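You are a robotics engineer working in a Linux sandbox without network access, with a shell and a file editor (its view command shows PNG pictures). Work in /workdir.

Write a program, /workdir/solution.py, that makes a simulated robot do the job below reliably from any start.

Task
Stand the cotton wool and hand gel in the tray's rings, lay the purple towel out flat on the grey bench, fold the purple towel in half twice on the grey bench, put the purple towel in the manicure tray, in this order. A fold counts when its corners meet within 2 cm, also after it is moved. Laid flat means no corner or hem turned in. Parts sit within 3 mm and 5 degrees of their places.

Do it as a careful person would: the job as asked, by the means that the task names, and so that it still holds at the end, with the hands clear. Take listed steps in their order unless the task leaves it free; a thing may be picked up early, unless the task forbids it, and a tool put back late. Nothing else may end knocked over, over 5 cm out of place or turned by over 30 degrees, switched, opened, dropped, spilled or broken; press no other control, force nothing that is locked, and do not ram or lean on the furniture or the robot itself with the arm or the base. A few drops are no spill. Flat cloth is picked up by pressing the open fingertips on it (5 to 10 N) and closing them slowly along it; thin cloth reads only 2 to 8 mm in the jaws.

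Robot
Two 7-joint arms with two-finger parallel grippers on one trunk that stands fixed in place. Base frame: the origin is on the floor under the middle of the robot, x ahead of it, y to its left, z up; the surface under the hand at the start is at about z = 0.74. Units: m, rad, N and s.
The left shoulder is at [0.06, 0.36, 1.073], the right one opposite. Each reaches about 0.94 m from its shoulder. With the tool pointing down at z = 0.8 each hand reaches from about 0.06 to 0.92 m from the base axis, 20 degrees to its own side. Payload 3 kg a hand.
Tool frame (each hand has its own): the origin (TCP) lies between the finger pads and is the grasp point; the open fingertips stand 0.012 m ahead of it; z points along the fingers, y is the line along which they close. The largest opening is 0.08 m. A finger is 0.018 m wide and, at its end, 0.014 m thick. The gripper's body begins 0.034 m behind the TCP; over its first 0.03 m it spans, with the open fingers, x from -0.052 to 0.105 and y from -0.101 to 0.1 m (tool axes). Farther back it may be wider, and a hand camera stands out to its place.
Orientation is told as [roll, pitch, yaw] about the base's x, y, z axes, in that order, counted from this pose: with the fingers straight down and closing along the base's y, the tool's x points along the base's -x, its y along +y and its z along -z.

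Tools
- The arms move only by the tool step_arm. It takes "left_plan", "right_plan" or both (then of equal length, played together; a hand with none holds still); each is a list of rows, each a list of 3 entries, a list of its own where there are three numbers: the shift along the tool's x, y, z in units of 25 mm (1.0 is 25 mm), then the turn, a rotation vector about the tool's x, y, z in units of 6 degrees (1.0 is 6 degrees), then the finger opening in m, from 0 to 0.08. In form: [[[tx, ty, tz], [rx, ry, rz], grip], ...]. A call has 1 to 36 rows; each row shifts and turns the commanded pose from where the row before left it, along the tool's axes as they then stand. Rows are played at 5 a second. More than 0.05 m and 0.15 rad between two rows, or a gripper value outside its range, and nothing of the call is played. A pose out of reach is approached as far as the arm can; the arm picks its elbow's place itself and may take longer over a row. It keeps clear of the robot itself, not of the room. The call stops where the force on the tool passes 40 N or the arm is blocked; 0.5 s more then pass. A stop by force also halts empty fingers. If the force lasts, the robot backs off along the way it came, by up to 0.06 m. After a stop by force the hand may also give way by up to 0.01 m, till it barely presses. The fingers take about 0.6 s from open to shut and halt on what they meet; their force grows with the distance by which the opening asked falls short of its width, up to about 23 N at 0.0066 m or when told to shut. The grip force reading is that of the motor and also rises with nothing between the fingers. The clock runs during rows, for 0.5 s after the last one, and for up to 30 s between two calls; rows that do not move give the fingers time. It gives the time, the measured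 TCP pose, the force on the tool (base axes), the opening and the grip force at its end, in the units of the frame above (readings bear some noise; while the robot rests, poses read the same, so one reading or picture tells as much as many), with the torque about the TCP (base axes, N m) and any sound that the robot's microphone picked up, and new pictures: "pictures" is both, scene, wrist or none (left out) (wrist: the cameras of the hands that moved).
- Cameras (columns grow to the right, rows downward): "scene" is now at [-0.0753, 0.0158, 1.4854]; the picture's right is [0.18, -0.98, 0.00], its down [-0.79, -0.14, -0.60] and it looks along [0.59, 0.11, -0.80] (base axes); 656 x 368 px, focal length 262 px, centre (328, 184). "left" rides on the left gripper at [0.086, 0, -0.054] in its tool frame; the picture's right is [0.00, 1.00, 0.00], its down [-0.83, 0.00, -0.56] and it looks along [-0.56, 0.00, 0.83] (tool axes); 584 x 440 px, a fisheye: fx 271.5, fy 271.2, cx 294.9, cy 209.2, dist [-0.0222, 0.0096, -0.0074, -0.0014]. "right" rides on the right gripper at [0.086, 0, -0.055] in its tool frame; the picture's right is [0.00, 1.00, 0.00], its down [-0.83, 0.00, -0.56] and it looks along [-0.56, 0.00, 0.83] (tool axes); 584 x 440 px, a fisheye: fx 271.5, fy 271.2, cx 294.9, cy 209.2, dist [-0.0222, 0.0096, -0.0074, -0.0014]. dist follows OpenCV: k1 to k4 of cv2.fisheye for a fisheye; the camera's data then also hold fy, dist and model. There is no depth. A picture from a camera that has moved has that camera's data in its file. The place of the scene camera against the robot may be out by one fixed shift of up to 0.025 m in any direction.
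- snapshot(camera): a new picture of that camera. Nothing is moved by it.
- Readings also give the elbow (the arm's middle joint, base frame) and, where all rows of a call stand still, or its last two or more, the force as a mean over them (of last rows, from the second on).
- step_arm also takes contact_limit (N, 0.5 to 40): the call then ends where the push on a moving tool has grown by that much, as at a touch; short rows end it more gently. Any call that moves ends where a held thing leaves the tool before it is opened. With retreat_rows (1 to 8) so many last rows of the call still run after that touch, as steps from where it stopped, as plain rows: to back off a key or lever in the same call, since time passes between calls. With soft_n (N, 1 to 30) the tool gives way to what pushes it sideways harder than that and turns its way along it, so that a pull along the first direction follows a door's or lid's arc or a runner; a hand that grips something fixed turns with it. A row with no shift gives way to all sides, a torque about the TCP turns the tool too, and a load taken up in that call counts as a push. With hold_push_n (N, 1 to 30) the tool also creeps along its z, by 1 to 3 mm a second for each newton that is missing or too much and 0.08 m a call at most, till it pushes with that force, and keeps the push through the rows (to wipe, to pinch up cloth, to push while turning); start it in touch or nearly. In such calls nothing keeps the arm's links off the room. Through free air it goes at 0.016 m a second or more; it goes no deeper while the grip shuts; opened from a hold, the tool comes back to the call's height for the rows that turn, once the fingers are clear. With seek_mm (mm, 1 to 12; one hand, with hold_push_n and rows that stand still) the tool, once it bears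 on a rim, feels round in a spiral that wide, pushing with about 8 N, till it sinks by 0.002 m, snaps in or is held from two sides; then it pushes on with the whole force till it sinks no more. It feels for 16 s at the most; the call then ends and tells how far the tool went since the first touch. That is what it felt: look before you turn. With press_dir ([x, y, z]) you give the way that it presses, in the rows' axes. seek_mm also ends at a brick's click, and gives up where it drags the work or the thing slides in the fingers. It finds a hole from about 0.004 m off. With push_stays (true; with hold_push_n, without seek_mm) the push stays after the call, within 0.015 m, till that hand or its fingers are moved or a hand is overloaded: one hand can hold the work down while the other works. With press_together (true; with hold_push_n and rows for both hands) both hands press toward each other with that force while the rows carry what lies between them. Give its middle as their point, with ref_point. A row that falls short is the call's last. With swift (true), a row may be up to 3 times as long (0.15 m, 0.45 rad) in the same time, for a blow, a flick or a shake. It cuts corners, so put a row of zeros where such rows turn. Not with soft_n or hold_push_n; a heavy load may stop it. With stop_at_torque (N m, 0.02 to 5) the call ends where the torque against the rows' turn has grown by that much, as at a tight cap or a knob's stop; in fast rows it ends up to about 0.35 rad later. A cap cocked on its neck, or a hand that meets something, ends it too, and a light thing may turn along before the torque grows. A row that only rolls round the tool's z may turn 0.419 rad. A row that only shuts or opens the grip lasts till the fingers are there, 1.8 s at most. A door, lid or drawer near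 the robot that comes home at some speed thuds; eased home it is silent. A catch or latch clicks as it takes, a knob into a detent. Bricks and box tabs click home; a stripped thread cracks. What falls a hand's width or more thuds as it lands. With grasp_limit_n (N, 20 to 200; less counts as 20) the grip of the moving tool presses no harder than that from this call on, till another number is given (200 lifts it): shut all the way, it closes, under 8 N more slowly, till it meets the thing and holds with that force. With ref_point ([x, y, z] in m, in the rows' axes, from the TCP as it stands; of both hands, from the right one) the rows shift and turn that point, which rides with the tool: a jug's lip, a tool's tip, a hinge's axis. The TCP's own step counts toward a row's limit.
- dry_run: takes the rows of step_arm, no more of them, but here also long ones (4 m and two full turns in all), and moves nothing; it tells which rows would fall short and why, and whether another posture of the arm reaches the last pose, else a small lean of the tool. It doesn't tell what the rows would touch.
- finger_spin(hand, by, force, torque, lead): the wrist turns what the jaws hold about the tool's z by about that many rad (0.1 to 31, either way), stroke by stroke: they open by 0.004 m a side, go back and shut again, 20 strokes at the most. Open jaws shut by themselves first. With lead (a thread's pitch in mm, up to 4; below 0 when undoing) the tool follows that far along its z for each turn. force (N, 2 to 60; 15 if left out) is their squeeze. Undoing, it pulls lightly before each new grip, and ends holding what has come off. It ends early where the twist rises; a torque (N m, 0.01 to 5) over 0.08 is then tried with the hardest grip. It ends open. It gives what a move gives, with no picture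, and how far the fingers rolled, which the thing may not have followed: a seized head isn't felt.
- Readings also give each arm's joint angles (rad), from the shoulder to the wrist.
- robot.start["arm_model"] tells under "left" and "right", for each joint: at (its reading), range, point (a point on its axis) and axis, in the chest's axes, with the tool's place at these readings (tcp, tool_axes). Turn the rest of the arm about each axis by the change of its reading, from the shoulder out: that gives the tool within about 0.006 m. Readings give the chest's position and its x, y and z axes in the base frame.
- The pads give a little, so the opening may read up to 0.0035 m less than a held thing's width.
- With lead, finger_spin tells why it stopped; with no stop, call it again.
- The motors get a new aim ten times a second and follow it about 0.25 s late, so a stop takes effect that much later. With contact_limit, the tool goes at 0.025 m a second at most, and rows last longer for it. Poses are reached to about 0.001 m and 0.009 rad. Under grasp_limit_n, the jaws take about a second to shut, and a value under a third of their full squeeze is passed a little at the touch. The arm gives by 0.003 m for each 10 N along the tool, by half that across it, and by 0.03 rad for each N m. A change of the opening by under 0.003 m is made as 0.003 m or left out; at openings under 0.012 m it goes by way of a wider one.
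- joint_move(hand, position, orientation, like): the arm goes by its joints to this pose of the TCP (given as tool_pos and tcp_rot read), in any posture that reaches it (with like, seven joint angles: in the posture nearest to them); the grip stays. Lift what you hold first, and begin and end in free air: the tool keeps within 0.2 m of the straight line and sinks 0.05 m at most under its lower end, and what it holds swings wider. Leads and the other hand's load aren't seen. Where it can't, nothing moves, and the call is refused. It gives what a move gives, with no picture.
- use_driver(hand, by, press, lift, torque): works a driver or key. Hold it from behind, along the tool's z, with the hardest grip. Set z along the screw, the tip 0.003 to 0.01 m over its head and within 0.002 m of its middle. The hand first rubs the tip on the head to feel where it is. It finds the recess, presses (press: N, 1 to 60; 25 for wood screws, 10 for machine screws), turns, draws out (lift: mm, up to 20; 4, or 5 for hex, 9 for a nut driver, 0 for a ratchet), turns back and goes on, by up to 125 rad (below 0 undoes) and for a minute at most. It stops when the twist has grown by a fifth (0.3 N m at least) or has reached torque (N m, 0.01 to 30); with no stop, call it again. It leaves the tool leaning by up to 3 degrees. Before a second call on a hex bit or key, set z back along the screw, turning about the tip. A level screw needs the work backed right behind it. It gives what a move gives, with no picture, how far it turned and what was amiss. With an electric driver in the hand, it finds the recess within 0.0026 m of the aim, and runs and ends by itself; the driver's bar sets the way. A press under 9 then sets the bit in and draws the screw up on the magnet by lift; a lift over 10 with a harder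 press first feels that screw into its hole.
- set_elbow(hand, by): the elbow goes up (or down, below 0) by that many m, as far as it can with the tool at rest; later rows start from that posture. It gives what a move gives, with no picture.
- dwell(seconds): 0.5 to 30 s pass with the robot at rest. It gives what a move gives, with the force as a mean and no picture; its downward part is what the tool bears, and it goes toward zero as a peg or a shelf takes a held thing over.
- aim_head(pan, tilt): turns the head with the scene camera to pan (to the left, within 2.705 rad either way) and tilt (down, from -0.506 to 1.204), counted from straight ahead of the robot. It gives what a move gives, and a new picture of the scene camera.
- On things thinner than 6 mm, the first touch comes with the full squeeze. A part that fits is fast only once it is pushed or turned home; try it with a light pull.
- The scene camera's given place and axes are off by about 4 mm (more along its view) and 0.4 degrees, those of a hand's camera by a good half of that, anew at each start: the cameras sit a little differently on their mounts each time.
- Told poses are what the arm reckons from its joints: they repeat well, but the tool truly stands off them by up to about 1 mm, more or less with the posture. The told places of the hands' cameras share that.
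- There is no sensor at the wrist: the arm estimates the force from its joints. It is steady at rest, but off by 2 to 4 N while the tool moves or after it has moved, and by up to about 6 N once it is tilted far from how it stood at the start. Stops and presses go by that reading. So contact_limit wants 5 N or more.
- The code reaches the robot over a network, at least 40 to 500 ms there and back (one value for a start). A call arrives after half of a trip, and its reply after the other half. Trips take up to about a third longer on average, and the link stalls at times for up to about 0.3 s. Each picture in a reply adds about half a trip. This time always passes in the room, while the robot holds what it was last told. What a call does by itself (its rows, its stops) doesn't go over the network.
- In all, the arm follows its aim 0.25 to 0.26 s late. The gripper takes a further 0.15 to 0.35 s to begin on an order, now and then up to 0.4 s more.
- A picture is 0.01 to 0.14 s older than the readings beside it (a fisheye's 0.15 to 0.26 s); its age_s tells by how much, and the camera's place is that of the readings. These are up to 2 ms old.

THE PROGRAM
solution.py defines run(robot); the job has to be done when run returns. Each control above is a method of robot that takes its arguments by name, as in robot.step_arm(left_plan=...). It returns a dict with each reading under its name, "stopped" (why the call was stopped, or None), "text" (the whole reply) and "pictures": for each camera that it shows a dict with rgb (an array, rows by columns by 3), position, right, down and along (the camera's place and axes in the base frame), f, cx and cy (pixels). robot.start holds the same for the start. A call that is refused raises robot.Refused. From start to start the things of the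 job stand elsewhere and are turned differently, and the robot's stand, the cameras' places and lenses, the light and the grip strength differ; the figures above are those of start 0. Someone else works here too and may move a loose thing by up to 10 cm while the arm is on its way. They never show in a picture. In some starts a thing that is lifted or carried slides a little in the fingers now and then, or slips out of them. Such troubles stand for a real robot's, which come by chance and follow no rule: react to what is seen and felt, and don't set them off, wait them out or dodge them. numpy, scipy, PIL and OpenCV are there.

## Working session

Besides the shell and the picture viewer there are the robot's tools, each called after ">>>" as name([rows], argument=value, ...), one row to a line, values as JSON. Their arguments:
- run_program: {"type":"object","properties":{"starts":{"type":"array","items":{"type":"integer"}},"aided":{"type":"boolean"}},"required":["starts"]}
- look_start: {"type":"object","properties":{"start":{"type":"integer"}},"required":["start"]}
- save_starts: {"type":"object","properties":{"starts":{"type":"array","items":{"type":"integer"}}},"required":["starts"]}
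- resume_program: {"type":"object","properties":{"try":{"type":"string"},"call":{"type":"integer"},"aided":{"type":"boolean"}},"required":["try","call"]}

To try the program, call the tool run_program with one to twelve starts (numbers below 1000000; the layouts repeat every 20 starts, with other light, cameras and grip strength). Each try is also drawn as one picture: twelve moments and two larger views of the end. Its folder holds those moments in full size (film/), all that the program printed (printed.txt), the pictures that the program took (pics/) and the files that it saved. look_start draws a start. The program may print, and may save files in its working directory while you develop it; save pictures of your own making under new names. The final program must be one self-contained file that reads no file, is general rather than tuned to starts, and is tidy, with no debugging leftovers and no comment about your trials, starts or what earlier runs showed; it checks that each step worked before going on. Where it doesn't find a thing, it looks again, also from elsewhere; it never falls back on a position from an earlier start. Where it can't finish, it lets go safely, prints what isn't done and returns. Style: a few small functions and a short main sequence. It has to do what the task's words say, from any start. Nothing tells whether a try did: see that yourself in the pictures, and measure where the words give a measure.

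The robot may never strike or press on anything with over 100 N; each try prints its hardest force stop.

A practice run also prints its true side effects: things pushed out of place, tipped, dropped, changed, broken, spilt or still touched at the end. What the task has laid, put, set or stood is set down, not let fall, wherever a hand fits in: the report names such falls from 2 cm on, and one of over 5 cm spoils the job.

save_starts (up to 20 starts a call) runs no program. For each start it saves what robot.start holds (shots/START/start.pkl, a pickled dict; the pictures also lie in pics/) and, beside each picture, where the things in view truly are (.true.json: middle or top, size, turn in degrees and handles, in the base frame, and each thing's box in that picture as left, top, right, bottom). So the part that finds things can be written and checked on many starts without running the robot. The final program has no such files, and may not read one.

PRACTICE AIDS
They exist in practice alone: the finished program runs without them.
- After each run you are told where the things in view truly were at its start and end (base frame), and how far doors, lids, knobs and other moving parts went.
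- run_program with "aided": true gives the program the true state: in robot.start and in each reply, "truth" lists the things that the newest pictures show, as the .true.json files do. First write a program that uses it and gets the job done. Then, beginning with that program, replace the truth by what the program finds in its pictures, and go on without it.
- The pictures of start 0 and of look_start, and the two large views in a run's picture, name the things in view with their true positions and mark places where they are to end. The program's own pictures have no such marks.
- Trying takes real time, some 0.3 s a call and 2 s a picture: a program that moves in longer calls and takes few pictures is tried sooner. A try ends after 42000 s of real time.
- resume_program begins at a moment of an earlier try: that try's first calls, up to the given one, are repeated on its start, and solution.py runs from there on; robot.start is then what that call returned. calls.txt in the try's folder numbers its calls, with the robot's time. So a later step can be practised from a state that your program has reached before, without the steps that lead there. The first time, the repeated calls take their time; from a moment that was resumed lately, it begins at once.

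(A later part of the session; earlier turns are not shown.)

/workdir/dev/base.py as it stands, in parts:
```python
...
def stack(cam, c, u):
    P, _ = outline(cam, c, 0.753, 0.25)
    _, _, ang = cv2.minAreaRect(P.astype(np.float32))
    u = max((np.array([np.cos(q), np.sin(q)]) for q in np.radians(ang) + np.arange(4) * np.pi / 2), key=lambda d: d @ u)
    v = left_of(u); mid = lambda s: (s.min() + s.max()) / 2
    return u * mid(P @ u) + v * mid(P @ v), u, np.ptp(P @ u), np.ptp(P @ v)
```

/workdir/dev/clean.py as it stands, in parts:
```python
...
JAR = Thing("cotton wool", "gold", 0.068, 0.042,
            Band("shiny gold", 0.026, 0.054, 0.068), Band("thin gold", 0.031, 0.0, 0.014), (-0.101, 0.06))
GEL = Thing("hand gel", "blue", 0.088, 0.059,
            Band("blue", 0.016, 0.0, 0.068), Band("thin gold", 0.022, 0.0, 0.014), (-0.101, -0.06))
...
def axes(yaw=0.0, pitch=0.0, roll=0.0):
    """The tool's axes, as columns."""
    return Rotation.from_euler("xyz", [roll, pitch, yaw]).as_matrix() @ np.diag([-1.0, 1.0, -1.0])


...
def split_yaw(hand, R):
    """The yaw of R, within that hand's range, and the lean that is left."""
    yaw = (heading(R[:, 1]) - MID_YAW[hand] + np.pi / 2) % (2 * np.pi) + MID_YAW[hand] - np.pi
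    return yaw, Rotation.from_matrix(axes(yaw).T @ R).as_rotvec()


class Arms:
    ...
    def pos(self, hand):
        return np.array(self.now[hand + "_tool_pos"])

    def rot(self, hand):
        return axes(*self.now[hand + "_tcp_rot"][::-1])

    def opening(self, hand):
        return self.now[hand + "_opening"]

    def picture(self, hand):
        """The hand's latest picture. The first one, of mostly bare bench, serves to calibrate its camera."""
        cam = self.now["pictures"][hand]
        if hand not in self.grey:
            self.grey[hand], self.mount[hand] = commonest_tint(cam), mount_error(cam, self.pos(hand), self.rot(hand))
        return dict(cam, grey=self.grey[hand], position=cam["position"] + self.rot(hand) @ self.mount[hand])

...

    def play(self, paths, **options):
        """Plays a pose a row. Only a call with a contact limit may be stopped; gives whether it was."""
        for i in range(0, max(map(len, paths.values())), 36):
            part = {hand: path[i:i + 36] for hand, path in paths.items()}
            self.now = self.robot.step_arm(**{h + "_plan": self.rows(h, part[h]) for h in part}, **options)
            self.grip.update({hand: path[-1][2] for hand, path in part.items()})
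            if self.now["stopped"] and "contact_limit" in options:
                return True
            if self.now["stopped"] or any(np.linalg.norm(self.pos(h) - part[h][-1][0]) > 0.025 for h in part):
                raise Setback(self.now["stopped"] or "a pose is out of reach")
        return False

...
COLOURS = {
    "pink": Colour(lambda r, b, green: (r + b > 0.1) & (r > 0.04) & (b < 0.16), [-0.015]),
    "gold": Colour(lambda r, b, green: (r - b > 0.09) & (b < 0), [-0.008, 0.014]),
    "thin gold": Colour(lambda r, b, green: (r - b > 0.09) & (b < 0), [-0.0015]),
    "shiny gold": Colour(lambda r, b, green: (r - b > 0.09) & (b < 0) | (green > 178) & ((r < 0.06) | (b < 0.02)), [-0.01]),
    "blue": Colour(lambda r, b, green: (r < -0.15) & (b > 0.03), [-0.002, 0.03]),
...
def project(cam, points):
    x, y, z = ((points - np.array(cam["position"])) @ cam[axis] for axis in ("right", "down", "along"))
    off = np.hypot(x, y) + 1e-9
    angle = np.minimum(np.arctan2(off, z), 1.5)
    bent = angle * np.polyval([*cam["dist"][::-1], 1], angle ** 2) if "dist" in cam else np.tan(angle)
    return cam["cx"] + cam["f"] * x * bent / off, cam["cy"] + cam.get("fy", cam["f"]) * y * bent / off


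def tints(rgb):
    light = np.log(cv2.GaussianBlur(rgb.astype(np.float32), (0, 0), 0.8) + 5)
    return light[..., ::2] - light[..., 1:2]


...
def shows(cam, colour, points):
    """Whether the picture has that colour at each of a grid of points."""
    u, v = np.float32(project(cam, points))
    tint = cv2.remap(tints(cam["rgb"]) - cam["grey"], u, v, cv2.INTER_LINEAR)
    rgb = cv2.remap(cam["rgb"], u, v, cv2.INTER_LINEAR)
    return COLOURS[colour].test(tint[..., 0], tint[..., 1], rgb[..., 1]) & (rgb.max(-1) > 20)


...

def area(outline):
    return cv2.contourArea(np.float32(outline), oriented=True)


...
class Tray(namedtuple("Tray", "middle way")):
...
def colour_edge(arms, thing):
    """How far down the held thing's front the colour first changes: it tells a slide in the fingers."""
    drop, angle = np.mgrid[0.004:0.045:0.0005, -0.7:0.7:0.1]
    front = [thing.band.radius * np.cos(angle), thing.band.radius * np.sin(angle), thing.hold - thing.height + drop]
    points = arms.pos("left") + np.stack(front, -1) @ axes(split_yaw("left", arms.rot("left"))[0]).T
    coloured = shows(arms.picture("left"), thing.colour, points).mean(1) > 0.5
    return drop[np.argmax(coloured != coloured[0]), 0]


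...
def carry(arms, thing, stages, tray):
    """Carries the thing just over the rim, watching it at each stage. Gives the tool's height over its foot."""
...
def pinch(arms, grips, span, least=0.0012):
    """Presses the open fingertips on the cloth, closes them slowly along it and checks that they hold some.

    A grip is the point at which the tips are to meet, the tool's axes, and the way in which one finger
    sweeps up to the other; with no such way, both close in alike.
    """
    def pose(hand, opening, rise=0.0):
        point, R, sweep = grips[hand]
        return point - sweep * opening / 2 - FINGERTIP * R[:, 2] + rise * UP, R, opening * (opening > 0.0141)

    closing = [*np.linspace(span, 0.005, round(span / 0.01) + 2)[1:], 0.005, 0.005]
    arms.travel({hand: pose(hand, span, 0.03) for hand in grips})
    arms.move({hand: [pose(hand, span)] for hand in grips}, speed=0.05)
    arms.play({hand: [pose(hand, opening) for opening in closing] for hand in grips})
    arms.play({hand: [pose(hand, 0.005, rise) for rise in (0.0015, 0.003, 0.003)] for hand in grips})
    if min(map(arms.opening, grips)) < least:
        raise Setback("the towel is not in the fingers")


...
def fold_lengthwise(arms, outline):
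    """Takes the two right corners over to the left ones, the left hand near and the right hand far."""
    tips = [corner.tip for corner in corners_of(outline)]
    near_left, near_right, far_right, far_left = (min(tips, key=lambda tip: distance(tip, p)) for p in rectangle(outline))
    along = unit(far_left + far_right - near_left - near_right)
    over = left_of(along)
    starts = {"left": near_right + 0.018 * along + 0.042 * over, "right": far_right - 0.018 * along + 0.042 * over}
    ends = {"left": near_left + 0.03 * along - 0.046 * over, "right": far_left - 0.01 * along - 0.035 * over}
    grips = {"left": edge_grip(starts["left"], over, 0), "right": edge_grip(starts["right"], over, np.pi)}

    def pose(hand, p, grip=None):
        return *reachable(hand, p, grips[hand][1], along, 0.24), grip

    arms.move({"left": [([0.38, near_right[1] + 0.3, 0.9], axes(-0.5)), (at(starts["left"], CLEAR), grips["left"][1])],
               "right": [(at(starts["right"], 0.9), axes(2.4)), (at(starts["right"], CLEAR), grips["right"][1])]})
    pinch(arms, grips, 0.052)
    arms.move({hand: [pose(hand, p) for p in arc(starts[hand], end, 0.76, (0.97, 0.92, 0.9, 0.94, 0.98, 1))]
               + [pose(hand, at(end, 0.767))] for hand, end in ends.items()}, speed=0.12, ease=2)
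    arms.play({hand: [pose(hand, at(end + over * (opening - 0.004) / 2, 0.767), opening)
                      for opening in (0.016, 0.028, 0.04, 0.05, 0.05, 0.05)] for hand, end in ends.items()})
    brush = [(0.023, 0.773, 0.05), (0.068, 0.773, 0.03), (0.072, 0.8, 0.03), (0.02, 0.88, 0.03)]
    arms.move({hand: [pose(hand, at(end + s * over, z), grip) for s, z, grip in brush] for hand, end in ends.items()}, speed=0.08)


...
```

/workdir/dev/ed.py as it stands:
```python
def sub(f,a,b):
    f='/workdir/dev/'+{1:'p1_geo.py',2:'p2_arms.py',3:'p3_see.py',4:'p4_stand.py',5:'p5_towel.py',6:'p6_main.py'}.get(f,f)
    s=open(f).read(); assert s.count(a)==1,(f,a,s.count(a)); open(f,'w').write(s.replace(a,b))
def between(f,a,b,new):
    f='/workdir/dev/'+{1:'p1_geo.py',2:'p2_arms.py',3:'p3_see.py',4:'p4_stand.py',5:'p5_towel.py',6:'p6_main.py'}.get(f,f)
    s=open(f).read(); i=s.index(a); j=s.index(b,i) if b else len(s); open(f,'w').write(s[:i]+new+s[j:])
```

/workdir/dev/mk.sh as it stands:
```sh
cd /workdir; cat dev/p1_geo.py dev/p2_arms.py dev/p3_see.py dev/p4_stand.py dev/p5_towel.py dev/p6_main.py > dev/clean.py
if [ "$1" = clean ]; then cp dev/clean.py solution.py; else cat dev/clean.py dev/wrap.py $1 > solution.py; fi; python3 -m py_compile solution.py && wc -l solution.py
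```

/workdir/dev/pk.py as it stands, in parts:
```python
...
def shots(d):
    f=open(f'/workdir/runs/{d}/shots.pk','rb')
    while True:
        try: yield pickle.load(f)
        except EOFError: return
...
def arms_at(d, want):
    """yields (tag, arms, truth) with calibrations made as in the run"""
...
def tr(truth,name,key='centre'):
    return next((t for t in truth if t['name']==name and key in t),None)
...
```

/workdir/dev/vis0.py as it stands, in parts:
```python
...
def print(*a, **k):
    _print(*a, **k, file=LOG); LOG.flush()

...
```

View /workdir/dev/v.png

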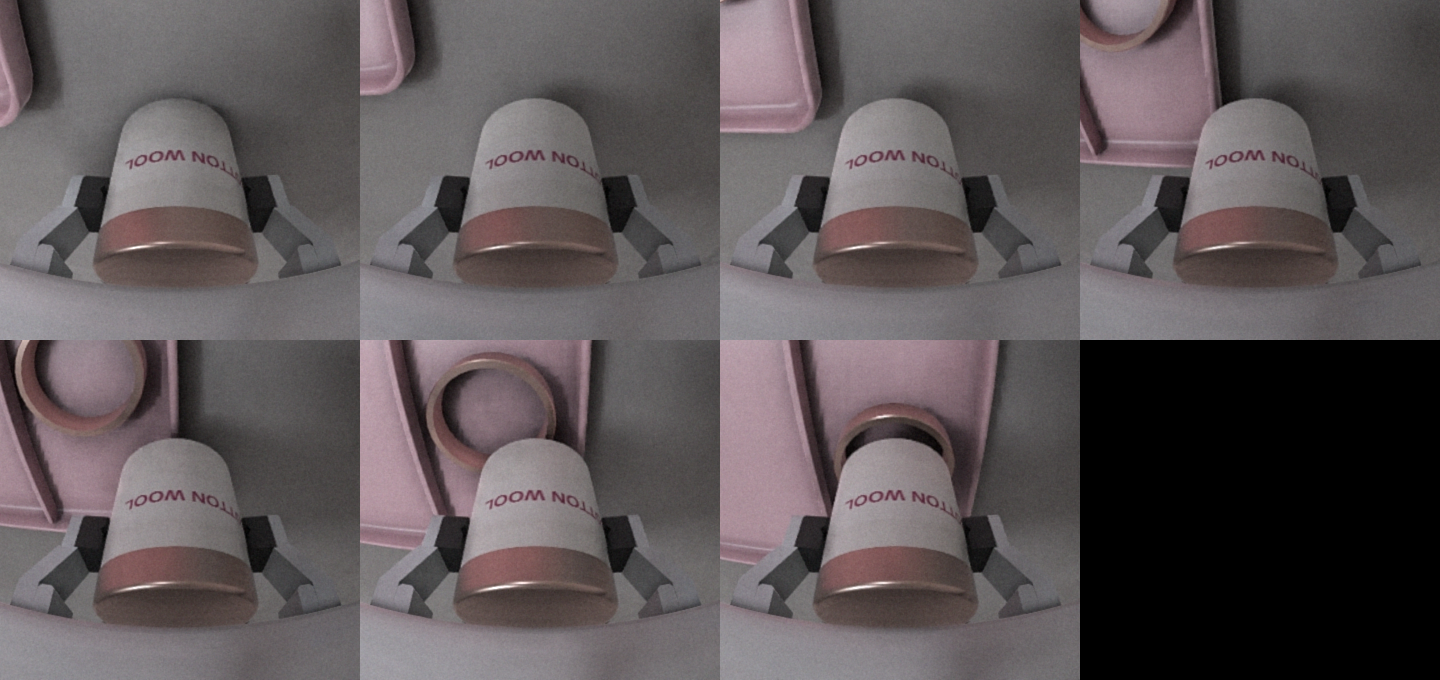

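```bash
cd /workdir && cat > dev/t41.py <<'E'
import sys,glob,os
exec(open('/workdir/dev/pk.py').read())
def prof(arms, thing):
    drop, angle = np.mgrid[0.004:0.045:0.0005, -0.7:0.7:0.1]
    front = [thing.band.radius * np.cos(angle), thing.band.radius * np.sin(angle), thing.hold - thing.height + drop]
    points = arms.pos("left") + np.stack(front, -1) @ axes(split_yaw("left", arms.rot("left"))[0]).T
    cam=arms.picture('left')
    T=cv2.remap(tints(cam['rgb'])-cam['grey'],*np.float32(project(cam,points)),cv2.INTER_LINEAR)
    return drop[:,0],T
out=[]
for d in sorted(os.path.basename(os.path.dirname(p)) for p in glob.glob('/workdir/runs/0[23]*/shots.pk')):
    if d[:3]<'024': continue
    k=0
    try:
      for tag,A,truth in arms_at(d,lambda t: t.split()[1] in('take','carry')):
        if 'left' not in A.now['pictures']: continue
        o=A.opening('left')
        if o>0.06: k+=1; continue
        thing=JAR if o>0.042 else GEL
        t=tr(truth or [],'cotton wool jar' if thing is JAR else 'hand gel bottle')
        if not t or o<0.02: continue
        drop,T=prof(A,thing)
        out.append((d,k,tag,thing.name,colour_edge(A,thing),T,np.array(t['centre'])-A.pos('left'),t['tilt'],o))
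    except Exception as e: print(d,e)
pickle.dump(out,open('/tmp/carry.pk','wb')); print(len(out))
E
time python3 dev/t41.py 2>&1 | tail -5
```

```text
792
real	0m17.248s
user	0m11.443s
sys	0m4.885s
```

```bash
cd /workdir && cat > dev/t42.py <<'E'
import pickle,numpy as np, itertools
D=pickle.load(open('/tmp/carry.pk','rb')); drop=np.arange(0.004,0.045,0.0005)
def cum(T):
    red=np.median(T[...,0],1); return drop[np.argmax(np.cumsum(red-red.mean()))]
def cum2(T):
    red=np.median(T[...,0],1); return drop[np.argmax(np.cumsum(red-(red.max()+red.min())/2))]
res={'old':[],'cum':[],'cum2':[]}
for key,g in itertools.groupby(D,lambda e:(e[0],e[1])):
    g=list(g); f=g[0]
    for e in g[1:]:
        true=-(e[6][2]-f[6][2])
        r={'old':e[4]-f[4],'cum':cum(e[5])-cum(f[5]),'cum2':cum2(e[5])-cum2(f[5])}
        for k in r: res[k].append((e[3],true,r[k]))
        if max(abs(v-true) for v in r.values())>0.002 or abs(true)>0.002: print(e[0],e[2],e[3][:4],'true %.1f tilt %s open %.1f'%(true*1000,e[7],e[8]*1000),{k:round(v*1000,1) for k,v in r.items()})
for k in res:
    for n in ('cotton wool','hand gel'):
        a=np.array([(t,v) for m,t,v in res[k] if m==n and abs(t)<0.002]); print(k,n,len(a),np.round(np.percentile(a[:,1],[0,1,50,99,100])*1000,1))
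import matplotlib; matplotlib.use('Agg'); import matplotlib.pyplot as plt
fig,ax=plt.subplots(1,2,figsize=(12,5))
for e in D[::6]: ax[int(e[3]=='hand gel')].plot(drop,np.median(e[5][...,0],1),lw=.5)
plt.savefig('/workdir/dev/v.png')
E
python3 dev/t42.py 2>&1 | tail -60
```

```text
024_start166 15 carry cott true 7.3 tilt 1 open 51.8 {'old': np.float64(8.0), 'cum': np.float64(8.0), 'cum2': np.float64(8.0)}
024_start166 16 carry cott true 7.9 tilt 1 open 51.8 {'old': np.float64(8.0), 'cum': np.float64(8.0), 'cum2': np.float64(8.0)}
024_start168 34 carry hand true 26.8 tilt 17 open 22.6 {'old': np.float64(25.5), 'cum': np.float64(24.0), 'cum2': np.float64(25.5)}
024_start170 9 carry cott true 27.1 tilt 0 open 50.4 {'old': np.float64(-9.0), 'cum': np.float64(-8.5), 'cum2': np.float64(-8.5)}
024_start170 20 carry cott true 26.7 tilt 0 open 50.4 {'old': np.float64(-11.5), 'cum': np.float64(27.0), 'cum2': np.float64(27.5)}
024_start172 15 carry cott true 0.7 tilt 0 open 52.1 {'old': np.float64(-5.5), 'cum': np.float64(0.0), 'cum2': np.float64(0.0)}
025_start165 11 carry cott true 13.5 tilt 21 open 49.4 {'old': np.float64(-12.0), 'cum': np.float64(29.5), 'cum2': np.float64(30.0)}
025_start177 7 carry cott true 26.7 tilt 0 open 50.5 {'old': np.float64(-3.5), 'cum': np.float64(28.5), 'cum2': np.float64(28.5)}
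025_start177 45 carry hand true 25.1 tilt 1 open 20.0 {'old': np.float64(25.5), 'cum': np.float64(0.0), 'cum2': np.float64(24.5)}
027_start193 12 carry cott true 0.3 tilt 0 open 51.8 {'old': np.float64(-2.0), 'cum': np.float64(0.5), 'cum2': np.float64(0.0)}
027_start196 41 carry cott true 29.3 tilt 0 open 50.7 {'old': np.float64(-7.5), 'cum': np.float64(28.0), 'cum2': np.float64(28.5)}
028_start205 18 carry cott true 23.2 tilt 72 open 42.9 {'old': np.float64(-8.5), 'cum': np.float64(32.5), 'cum2': np.float64(-8.0)}
028_start210 23 carry hand true 25.9 tilt 1 open 20.1 {'old': np.float64(25.5), 'cum': np.float64(24.5), 'cum2': np.float64(25.5)}
028_start215 54 carry hand true 3.3 tilt 0 open 29.6 {'old': np.float64(3.0), 'cum': np.float64(2.5), 'cum2': np.float64(3.0)}
028_start215 55 carry hand true 3.9 tilt 0 open 29.6 {'old': np.float64(3.5), 'cum': np.float64(3.0), 'cum2': np.float64(3.5)}
028_start215 56 carry hand true 3.2 tilt 0 open 29.6 {'old': np.float64(3.5), 'cum': np.float64(2.5), 'cum2': np.float64(3.0)}
028_start215 57 carry hand true 3.5 tilt 0 open 29.6 {'old': np.float64(3.0), 'cum': np.float64(2.5), 'cum2': np.float64(3.0)}
028_start215 58 carry hand true 7.8 tilt 0 open 29.2 {'old': np.float64(7.5), 'cum': np.float64(6.5), 'cum2': np.float64(7.5)}
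028_start215 59 carry hand true 7.6 tilt 0 open 29.2 {'old': np.float64(7.5), 'cum': np.float64(6.0), 'cum2': np.float64(7.0)}
028_start215 60 carry hand true 8.2 tilt 0 open 29.2 {'old': np.float64(7.5), 'cum': np.float64(6.5), 'cum2': np.float64(7.5)}
028_start215 61 carry hand true 7.7 tilt 0 open 29.2 {'old': np.float64(8.0), 'cum': np.float64(6.5), 'cum2': np.float64(7.5)}
028_start215 62 carry hand true 8.2 tilt 0 open 29.2 {'old': np.float64(7.5), 'cum': np.float64(6.5), 'cum2': np.float64(7.5)}
028_start215 63 carry hand true 8.0 tilt 0 open 29.2 {'old': np.float64(7.5), 'cum': np.float64(6.5), 'cum2': np.float64(7.5)}
030_start251 18 carry cott true 0.5 tilt 0 open 52.0 {'old': np.float64(-8.0), 'cum': np.float64(0.0), 'cum2': np.float64(0.5)}
030_start251 33 carry cott true 0.3 tilt 0 open 52.0 {'old': np.float64(-4.5), 'cum': np.float64(0.0), 'cum2': np.float64(0.5)}
030_start251 48 carry cott true -0.0 tilt 0 open 52.0 {'old': np.float64(-7.5), 'cum': np.float64(0.5), 'cum2': np.float64(0.5)}
030_start251 63 carry cott true -0.0 tilt 0 open 51.8 {'old': np.float64(-7.5), 'cum': np.float64(0.5), 'cum2': np.float64(0.0)}
030_start251 76 carry cott true 8.1 tilt 0 open 51.1 {'old': np.float64(0.0), 'cum': np.float64(0.5), 'cum2': np.float64(0.5)}
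030_start251 77 carry cott true 7.9 tilt 0 open 51.1 {'old': np.float64(-1.5), 'cum': np.float64(0.5), 'cum2': np.float64(0.0)}
030_start251 78 carry cott true 7.9 tilt 0 open 51.1 {'old': np.float64(-0.5), 'cum': np.float64(0.5), 'cum2': np.float64(0.0)}
old cotton wool 350 [-8.  -5.   0.   0.5  0.5]
old hand gel 277 [-1.  -1.   0.   1.1  1.5]
cum cotton wool 350 [-1.  -0.5  0.   0.5  0.5]
cum hand gel 277 [-0.5 -0.5  0.   0.7  1.5]
cum2 cotton wool 350 [-0.5 -0.5  0.   0.5  1. ]
cum2 hand gel 277 [-0.5 -0.5  0.   1.   1.5]
Traceback (most recent call last):
  File "/workdir/dev/t42.py", line 18, in <module>
    import matplotlib; matplotlib.use('Agg'); import matplotlib.pyplot as plt
    ^^^^^^^^^^^^^^^^^
ModuleNotFoundError: No module named 'matplotlib'
```

```bash
cd /workdir && grep -h "fold_lengthwise\|fold_across\|slide_stack\|draw_in open" runs/030_start*/log.txt | cut -c1-150 | awk '{$1="";$2="";print}' | sort -s -k1,1; cat dev/t31.py
```

```text
  draw_in open 0.27 top 51 z 19 25 7 13 d01 14 d23 4 d03 11 d12 3 MAX 14 | 576 119 rel -9 11, -6 13, -7 9
  draw_in open 0.27 top 46 z 25 28 7 17 d01 17 d23 2 d03 7 d12 10 MAX 17 | 667 288 rel -16 8, -7 2, -6 4
  draw_in open 0.26 top 45 z 21 29 7 17 d01 13 d23 5 d03 5 d12 13 MAX 15 | 647 32 rel -5 13, 7 6, 5 1
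  draw_in open 0.26 top 48 z 14 24 7 13 d01 13 d23 1 d03 15 d12 4 MAX 15 | 616 298 rel -13 4, -14 0, -15 0
  draw_in open 0.26 top 46 z 19 25 7 14 d01 13 d23 1 d03 5 d12 8 MAX 13 | 587 254 rel -12 5, -4 2, -4 3
  draw_in open 0.26 top 48 z 21 27 7 14 d01 11 d23 5 d03 6 d12 4 MAX 11 | 478 140 rel -2 11, 1 8, -4 5
  draw_in open 0.26 top 46 z 20 26 7 14 d01 16 d23 2 d03 13 d12 9 MAX 16 | 677 161 rel -15 6, -13 -3, -13 -1
  draw_in open 0.27 top 45 z 19 24 7 15 d01 16 d23 2 d03 6 d12 7 MAX 16 | 633 256 rel -8 14, -5 7, -4 5
  draw_in open 0.26 top 47 z 18 25 7 13 d01 13 d23 2 d03 9 d12 9 MAX 13 | 604 276 rel -12 -5, -3 -7, -1 -9
  draw_in open 0.26 top 45 z 19 26 7 13 d01 14 d23 1 d03 6 d12 7 MAX 14 | 546 248 rel -14 3, -7 1, -6 1
  draw_in open 0.27 top 47 z 14 24 7 13 d01 8 d23 2 d03 17 d12 10 MAX 17 | 581 255 rel -7 4, -17 0, -17 -2
  draw_in open 0.26 top 50 z 19 26 7 14 d01 12 d23 11 d03 5 d12 6 MAX 14 | 547 276 rel -12 -4, -14 2, -4 -3
  fold_across open 0.27 top 49 z 13 23 3 8 d01 14 d23 7 d03 13 d12 7 MAX 19 | 769 17 rel -11 -10, -18 -8, -11 -8
  fold_across open 0.26 top 44 z 20 27 3 12 d01 14 d23 2 d03 6 d12 6 MAX 14 | 741 49 rel -14 3, -8 0, -6 2
  fold_across open 0.27 top 48 z 18 27 3 13 d01 18 d23 9 d03 3 d12 18 MAX 21 | 767 -93 rel -16 -9, -6 6, 3 2
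  fold_across open 0.27 top 48 z 12 21 3 9 d01 15 d23 3 d03 12 d12 5 MAX 15 | 766 78 rel -14 -6, -15 -1, -12 -2
  fold_across open 0.26 top 46 z 14 22 3 9 d01 13 d23 3 d03 6 d12 4 MAX 13 | 762 30 rel -13 0, -9 1, -6 1
  fold_across open 0.27 top 46 z 16 23 3 10 d01 10 d23 8 d03 10 d12 5 MAX 14 | 743 21 rel -10 -3, -14 0, -8 -6
  fold_across open 0.27 top 46 z 15 22 3 10 d01 15 d23 4 d03 13 d12 6 MAX 17 | 748 -52 rel -15 -2, -15 -9, -13 -5
  fold_across open 0.27 top 45 z 14 20 3 10 d01 11 d23 1 d03 8 d12 5 MAX 11 | 758 16 rel -7 9, -7 4, -8 3
  fold_across open 0.27 top 45 z 14 22 3 10 d01 10 d23 8 d03 11 d12 0 MAX 11 | 761 29 rel -8 -7, -8 -7, 0 -11
  fold_across open 0.26 top 43 z 14 22 3 10 d01 14 d23 1 d03 10 d12 3 MAX 14 | 760 20 rel -14 0, -11 -1, -10 -1
  fold_across open 0.27 top 45 z 12 20 3 9 d01 10 d23 4 d03 15 d12 8 MAX 18 | 762 34 rel -10 0, -18 -4, -14 -6
  fold_across open 0.27 top 48 z 12 21 3 9 d01 11 d23 10 d03 10 d12 10 MAX 18 | 765 35 rel -9 -7, -18 -1, -9 -6
  fold_lengthwise open 0.51 top 26 z 11 4 3 21 d01 14 d23 7 d03 430 d12 436 MAX 442 | 333 16 rel -12 -8, 424 -9, 430 -14
  fold_lengthwise open 0.51 top 25 z 8 3 3 21 d01 13 d23 2 d03 423 d12 434 MAX 436 | 319 41 rel -13 -3, 421 6, 423 4
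  fold_lengthwise open 0.52 top 26 z 17 5 3 20 d01 16 d23 12 d03 427 d12 433 MAX 442 | 347 -71 rel -15 -7, 418 -16, 427 -24
  fold_lengthwise open 0.52 top 25 z 18 4 3 22 d01 10 d23 8 d03 426 d12 433 MAX 436 | 335 96 rel -10 -4, 423 -21, 426 -29
  fold_lengthwise open 0.52 top 25 z 17 4 3 21 d01 12 d23 4 d03 427 d12 437 MAX 439 | 334 21 rel -12 -4, 425 8, 427 4
  fold_lengthwise open 0.53 top 25 z 16 3 3 21 d01 15 d23 13 d03 425 d12 433 MAX 438 | 314 5 rel -13 -8, 420 15, 425 3
  fold_lengthwise open 0.52 top 26 z 9 6 3 21 d01 10 d23 3 d03 427 d12 433 MAX 436 | 318 -96 rel -9 -5, 423 32, 426 31
  fold_lengthwise open 0.51 top 20 z 18 6 3 19 d01 14 d23 3 d03 416 d12 430 MAX 430 | 338 35 rel -13 6, 417 -16, 416 -19
  fold_lengthwise open 0.52 top 27 z 16 3 3 21 d01 14 d23 11 d03 424 d12 429 MAX 436 | 342 58 rel -13 -7, 416 -35, 422 -45
  fold_lengthwise open 0.51 top 24 z 19 5 3 20 d01 12 d23 4 d03 423 d12 434 MAX 435 | 331 40 rel -12 -2, 422 -23, 423 -27
  fold_lengthwise open 0.52 top 26 z 15 4 3 21 d01 13 d23 10 d03 426 d12 432 MAX 437 | 330 13 rel -11 -7, 421 16, 426 7
  fold_lengthwise open 0.52 top 26 z 14 4 3 22 d01 17 d23 13 d03 430 d12 435 MAX 443 | 333 27 rel -13 -12, 422 6, 430 -5
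  slide_stack open 0.27 top 47 z 13 23 3 8 d01 14 d23 7 d03 12 d12 6 MAX 18 | 569 -172 rel -9 11, -7 17, -7 10
  slide_stack open 0.27 top 43 z 20 25 3 12 d01 16 d23 3 d03 5 d12 8 MAX 16 | 974 278 rel -14 8, -8 2, -5 3
  slide_stack open 0.27 top 45 z 17 25 3 13 d01 17 d23 10 d03 4 d12 18 MAX 21 | 620 -271 rel -8 16, 8 6, 3 -3
  slide_stack open 0.27 top 47 z 12 21 3 9 d01 15 d23 4 d03 12 d12 6 MAX 16 | 917 276 rel -15 -4, -16 2, -12 0
  slide_stack open 0.26 top 44 z 14 22 3 9 d01 12 d23 2 d03 6 d12 4 MAX 12 | 891 236 rel -12 3, -8 3, -6 2
  slide_stack open 0.27 top 45 z 16 22 3 10 d01 9 d23 8 d03 9 d12 5 MAX 13 | 525 -155 rel -4 9, 0 13, -6 7
  slide_stack open 0.27 top 45 z 15 22 3 10 d01 16 d23 5 d03 13 d12 9 MAX 18 | 970 177 rel -16 3, -17 -6, -13 -2
  slide_stack open 0.27 top 40 z 13 19 3 9 d01 16 d23 1 d03 7 d12 10 MAX 16 | 934 172 rel -6 15, -5 5, -6 5
  slide_stack open 0.27 top 43 z 14 22 3 10 d01 10 d23 8 d03 11 d12 2 MAX 11 | 902 321 rel -9 -6, -7 -7, 1 -11
  slide_stack open 0.27 top 42 z 14 22 3 9 d01 15 d23 2 d03 10 d12 3 MAX 15 | 854 227 rel -15 1, -12 0, -10 0
  slide_stack open 0.27 top 44 z 12 20 3 9 d01 10 d23 5 d03 15 d12 9 MAX 19 | 876 208 rel -10 3, -19 1, -15 -2
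  slide_stack open 0.26 top 46 z 12 21 3 9 d01 10 d23 9 d03 11 d12 10 MAX 17 | 854 271 rel -9 -6, -17 1, -10 -5
# fold results in the towel's own frame
import sys,glob,re,numpy as np
def corners(l): return np.array([[0,0]]+[list(map(int,x.split())) for x in l.split('rel ')[1].split(',')])
def rot(v,deg): a=np.radians(deg); return v@np.array([[np.cos(a),-np.sin(a)],[np.sin(a),np.cos(a)]])
for run in sys.argv[1:]:
  A=[]
  for d in sorted(glob.glob(f'/workdir/runs/{run}_*')):
    L=[l.strip() for l in open(d+'/log.txt')]; f1=None; flat=''
    for i,l in enumerate(L):
        if 'lay_flat open' in l: flat=' '.join(l.split()[3:7])
        if 'lies_as True' in l: deg=int(re.search(r'deg (-?\d+)',l).group(1))
        if 'pinch o' in l: o=l.split(' o ')[1]
        if 'fold_lengthwise open' in l: K=rot(corners(l),deg); f1=np.r_[K[1],K[3]-K[2]]; top=l.split()[6]; of=o; d1=deg
        if 'fold_across open' in l and f1 is not None:
            K=rot(corners(l),deg); r=np.r_[f1,K[1],K[2],K[3]]; A.append(r)
            print(d[-3:],flat,'deg',d1,'o',of,'top',top,'near %d %d far %d %d | c1 %d %d c2 %d %d c3 %d %d'%tuple(np.round(r)),re.search(r'MAX \d+',l).group())
  print(run,'median',np.round(np.median(A,0)),'sd',np.round(1.48*np.median(np.abs(A-np.median(A,0)),0)))
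```

```bash
cd /workdir && python3 dev/t31.py 028 029 030 | cut -c1-170
```

```text
203 open 1.00 top 14 deg -1 o 45 61 top 24 near -8 -4 far 3 -6 | c1 -13 -1 c2 -10 -6 c3 -6 -6 MAX 13
204 open 1.00 top 11 deg -3 o 55 55 top 22 near -7 0 far -3 -8 | c1 -11 1 c2 -15 3 c3 -18 2 MAX 18
205 open 0.96 top 24 deg 1 o 75 46 top 31 near -55 -10 far 1 -8 | c1 16 -11 c2 28 1 c3 29 -3 MAX 29
207 open 1.00 top 8 deg -1 o 46 71 top 24 near -8 -6 far 8 -4 | c1 -15 -7 c2 -15 0 c3 -6 1 MAX 16
208 open 1.00 top 12 deg -4 o 56 56 top 22 near -11 1 far 8 -11 | c1 -10 3 c2 -8 8 c3 0 0 MAX 11
209 open 0.98 top 24 deg -4 o 57 70 top 25 near -19 -6 far 11 -19 | c1 1 -1 c2 -1 4 c3 10 -11 MAX 18
210 open 0.99 top 11 deg 1 o 56 63 top 26 near -9 -10 far 5 -14 | c1 -15 -6 c2 -11 0 c3 -6 -10 MAX 16
211 open 1.00 top 11 deg -5 o 83 48 top 26 near -11 -10 far 12 -11 | c1 -12 -4 c2 -13 5 c3 -1 -2 MAX 14
212 open 0.99 top 14 deg -5 o 59 43 top 23 near -15 9 far 10 -23 | c1 -4 14 c2 -4 18 c3 4 -1 MAX 20
213 open 1.00 top 10 deg -4 o 42 43 top 25 near -14 -6 far 14 -15 | c1 -8 1 c2 -13 5 c3 -1 -6 MAX 16
214 open 0.99 top 15 deg 1 o 52 44 top 26 near -13 -5 far 8 -11 | c1 -6 -3 c2 -5 -2 c3 2 -10 MAX 10
215 open 1.00 top 11 deg -3 o 52 48 top 25 near -18 -5 far 8 -11 | c1 0 -4 c2 -10 -3 c3 -3 -9 MAX 10
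028 median [-12.  -5.   8. -11.  -9.  -2. -10.   2.  -1.  -4.] sd [5. 4. 5. 4. 7. 4. 6. 5. 7. 7.]
220 open 1.00 top 17 deg 0 o 42 42 top 22 near -13 6 far 1 -6 | c1 -12 7 c2 -8 8 c3 -7 6 MAX 13
221 open 1.00 top 16 deg 4 o 35 66 top 24 near -7 -4 far 2 -5 | c1 -12 0 c2 -5 -1 c3 -3 -1 MAX 12
222 open 1.00 top 13 deg -7 o 46 46 top 25 near -10 -3 far -1 -7 | c1 -13 -1 c2 -5 0 c3 -6 -2 MAX 13
223 open 1.00 top 13 deg -5 o 75 52 top 24 near -13 -2 far 5 -9 | c1 -9 0 c2 -11 3 c3 -7 0 MAX 11
224 open 1.00 top 14 deg 1 o 53 41 top 22 near -9 0 far 3 -7 | c1 -15 1 c2 -12 3 c3 -9 2 MAX 15
225 open 1.00 top 14 deg -4 o 47 68 top 24 near -9 -3 far 0 -5 | c1 -15 -1 c2 -10 -2 c3 -9 0 MAX 15
226 open 1.00 top 13 deg 1 o 61 59 top 21 near -12 5 far -2 -8 | c1 -14 8 c2 -5 5 c3 -7 3 MAX 16
227 open 1.00 top 13 deg -5 o 42 53 top 25 near -12 -5 far 1 -5 | c1 -11 0 c2 -5 2 c3 -3 1 MAX 11
236 open 0.99 top 17 deg 0 o 60 55 top 25 near -8 -6 far 1 -4 | c1 -12 -2 c2 -12 -6 c3 -11 -4 MAX 13
237 open 1.00 top 12 deg -3 o 55 58 top 24 near -11 -6 far 4 -10 | c1 -13 -2 c2 -11 -1 c3 -8 -5 MAX 13
238 open 1.00 top 10 deg -4 o 65 47 top 23 near -10 -3 far -1 -5 | c1 -13 3 c2 -11 1 c3 -10 2 MAX 13
239 open 1.00 top 12 deg -1 o 64 46 top 23 near -13 6 far -2 -11 | c1 -15 11 c2 -10 3 c3 -11 -1 MAX 18
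029 median [-10.  -3.   1.  -7. -13.   0. -10.   1.  -7.  -0.] sd [2. 4. 3. 2. 1. 3. 3. 3. 2. 3.]
240 open 1.00 top 15 deg -1 o 41 46 top 26 near -12 -8 far 6 -5 | c1 -11 -10 c2 -18 -8 c3 -11 -8 MAX 19
241 open 1.00 top 8 deg 0 o 46 42 top 25 near -13 -3 far 2 -2 | c1 -14 3 c2 -8 0 c3 -6 2 MAX 14
242 open 1.00 top 13 deg -3 o 43 43 top 26 near -15 -8 far 9 -8 | c1 -16 -10 c2 -6 6 c3 3 2 MAX 21
243 open 1.00 top 12 deg -5 o 44 48 top 25 near -10 -5 far 4 -8 | c1 -14 -7 c2 -15 -2 c3 -12 -3 MAX 15
244 open 0.99 top 15 deg 0 o 43 46 top 25 near -12 -4 far 2 -4 | c1 -13 0 c2 -9 1 c3 -6 1 MAX 13
245 open 1.00 top 9 deg 1 o 44 42 top 25 near -13 -8 far 5 -12 | c1 -10 -3 c2 -14 0 c3 -8 -6 MAX 14
246 open 1.00 top 13 deg 4 o 41 82 top 26 near -9 -4 far 3 -1 | c1 -15 -1 c2 -16 -8 c3 -13 -4 MAX 17
247 open 1.00 top 12 deg -4 o 46 45 top 20 near -13 5 far -1 -3 | c1 -7 9 c2 -7 4 c3 -8 3 MAX 11
248 open 1.00 top 13 deg -4 o 45 48 top 27 near -12 -8 far 7 -10 | c1 -7 -8 c2 -7 -8 c3 1 -11 MAX 11
249 open 1.00 top 11 deg -4 o 44 44 top 24 near -12 -3 far 1 -4 | c1 -14 -1 c2 -11 -2 c3 -10 -2 MAX 14
250 open 1.00 top 16 deg 1 o 47 47 top 26 near -11 -7 far 5 -9 | c1 -10 0 c2 -18 -3 c3 -14 -6 MAX 18
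251 open 1.00 top 14 deg 0 o 43 43 top 26 near -13 -12 far 8 -11 | c1 -9 -7 c2 -18 -1 c3 -9 -6 MAX 18
030 median [-12.  -6.   4.  -6. -12.  -2. -12.  -1.  -9.  -3.] sd [1. 3. 3. 4. 3. 7. 7. 3. 4. 5.]
```

```bash
cd /workdir && cat dev/ed.py && cat > /tmp/e.py <<'E'
exec(open('/workdir/dev/ed.py').read())
sub('p3_see','''def tints(rgb):''','''def sample(cam, layers, points):
    """What the picture's layers hold at a grid of points."""
    return cv2.remap(layers, *np.float32(project(cam, points)), cv2.INTER_LINEAR)


def tints(rgb):''')
between('p3_see','''    u, v = np.float32(project(cam, points))
    tint''','''def area(outline)''','''    r, b, green, peak = np.moveaxis(sample(cam, np.dstack([tints(cam["rgb"]) - cam["grey"], cam["rgb"][..., 1],
                                                           cam["rgb"].max(-1)]), points), -1, 0)
    return COLOURS[colour].test(r, b, green) & (peak > 20)


def whiteness(cam, points):
    """The mean brightness at a grid of points, with the tray's pink counted as dark."""
    return np.mean(sample(cam, cam["rgb"], points)[..., 1] * ~shows(cam, "pink", points))


''')
sub('p4_stand','''    """How far down the held thing's front the colour first changes: it tells a slide in the fingers."""''','''    """How far down the held thing its front turns less red (gold to white, white to blue): this tells a slide."""''')
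sub('p4_stand','''    coloured = shows(arms.picture("left"), thing.colour, points).mean(1) > 0.5
    return drop[np.argmax(coloured != coloured[0]), 0]''','''    cam = arms.picture("left")
    red = np.median(sample(cam, tints(cam["rgb"]), points)[..., 0], axis=1)
    return drop[np.argmax(np.cumsum(red - (red.max() + red.min()) / 2)), 0]''')
sub('p5_towel','near_left + 0.03 * along - 0.046 * over','near_left + 0.03 * along - 0.0475 * over')
E
grep -n "def between" -A6 dev/ed.py
```

```text
def sub(f,a,b):
    f='/workdir/dev/'+{1:'p1_geo.py',2:'p2_arms.py',3:'p3_see.py',4:'p4_stand.py',5:'p5_towel.py',6:'p6_main.py'}.get(f,f)
    s=open(f).read(); assert s.count(a)==1,(f,a,s.count(a)); open(f,'w').write(s.replace(a,b))
def between(f,a,b,new):
    f='/workdir/dev/'+{1:'p1_geo.py',2:'p2_arms.py',3:'p3_see.py',4:'p4_stand.py',5:'p5_towel.py',6:'p6_main.py'}.get(f,f)
    s=open(f).read(); i=s.index(a); j=s.index(b,i) if b else len(s); open(f,'w').write(s[:i]+new+s[j:])
4:def between(f,a,b,new):
5-    f='/workdir/dev/'+{1:'p1_geo.py',2:'p2_arms.py',3:'p3_see.py',4:'p4_stand.py',5:'p5_towel.py',6:'p6_main.py'}.get(f,f)
6-    s=open(f).read(); i=s.index(a); j=s.index(b,i) if b else len(s); open(f,'w').write(s[:i]+new+s[j:])
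```

```bash
cd /workdir && cat > /tmp/e.py <<'E'
exec(open('/workdir/dev/ed.py').read())
sub(3,'''def tints(rgb):''','''def sample(cam, layers, points):
    """What a picture's layers hold at a grid of points."""
    return cv2.remap(layers, *np.float32(project(cam, points)), cv2.INTER_LINEAR)


def tints(rgb):''')
between(3,'''    u, v = np.float32(project(cam, points))
    tint''','''def area(outline)''','''    tint, rgb = sample(cam, tints(cam["rgb"]) - cam["grey"], points), sample(cam, cam["rgb"], points)
    return COLOURS[colour].test(tint[..., 0], tint[..., 1], rgb[..., 1]) & (rgb.max(-1) > 20)


def whiteness(cam, points):
    """The mean brightness at a grid of points, with the tray's pink counted as dark."""
    return np.mean(sample(cam, cam["rgb"], points)[..., 1] * ~shows(cam, "pink", points))


''')
sub(4,'''    """How far down the held thing's front the colour first changes: it tells a slide in the fingers."""''','''    """How far down the held thing its front turns less red (gold to white, white to blue): this tells a slide."""''')
sub(4,'''    coloured = shows(arms.picture("left"), thing.colour, points).mean(1) > 0.5
    return drop[np.argmax(coloured != coloured[0]), 0]''','''    cam = arms.picture("left")
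    red = np.median(sample(cam, tints(cam["rgb"]), points)[..., 0], axis=1)
    return drop[np.argmax(np.cumsum(red - (red.max() + red.min()) / 2)), 0]''')
sub(5,'near_left + 0.03 * along - 0.046 * over','near_left + 0.03 * along - 0.0475 * over')
sub(5,'''    arms.play({hand: [pose(hand, opening) for opening in closing] for hand in grips})
''','''    while arms.play({hand: [pose(hand, opening) for opening in closing] for hand in grips}, "left the tool"):
        closing = [opening for opening in closing[1:-1] if opening < max(map(arms.opening, grips))] + closing[-1:]
''')
sub(2,'''    def play(self, paths, **options):
        """Plays a pose a row. Only a call with a contact limit may be stopped; gives whether it was."""''','''    def play(self, paths, harmless=None, **options):
        """Plays a pose a row. Gives whether it was stopped, as it may be by a contact limit or for a harmless reason."""''')
sub(2,'''            if self.now["stopped"] and "contact_limit" in options:''','''            if self.now["stopped"] and ("contact_limit" in options or harmless and harmless in self.now["stopped"]):''')
E
python3 /tmp/e.py && sh dev/mk.sh && python3 dev/fake2.py | tail -5; grep -h "left the tool" runs/030_start241/*.txt | head -3 | cut -c1-400
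```

```text
910 solution.py
seconds [195, 173, 193, 173, 169, 186, 168, 173, 173, 172, 170, 172, 170, 166, 173, 172, 171, 194, 173, 169]
  STOP 70 pinch the held thing left the tool
  70 pinch SETBACK stopped in row 5 (left hand): the held thing left the tool; the comman
  70 draw_in SETBACK stopped in row 5 (left hand): the held thing left the tool; the comman
```

```bash
cd /workdir && cat > /tmp/e.py <<'E'
exec(open('/workdir/dev/ed.py').read())
between(5,'''    while arms.play(''','''    arms.play({hand: [pose(hand, 0.005, rise)''','''    for _ in range(3):  # a call ends if the cloth loses touch with a finger: close on from there
        rest = [opening for opening in closing if opening <= max(0.005, *map(arms.opening, grips))]
        if not arms.play({hand: [pose(hand, opening) for opening in rest] for hand in grips}, "left the tool"):
            break
''')
E
python3 /tmp/e.py && sh dev/mk.sh && python3 dev/fake2.py | tail -5
```

```text
912 solution.py
seconds [195, 173, 193, 173, 169, 186, 168, 173, 173, 172, 170, 172, 170, 166, 173, 172, 171, 194, 173, 169]
```

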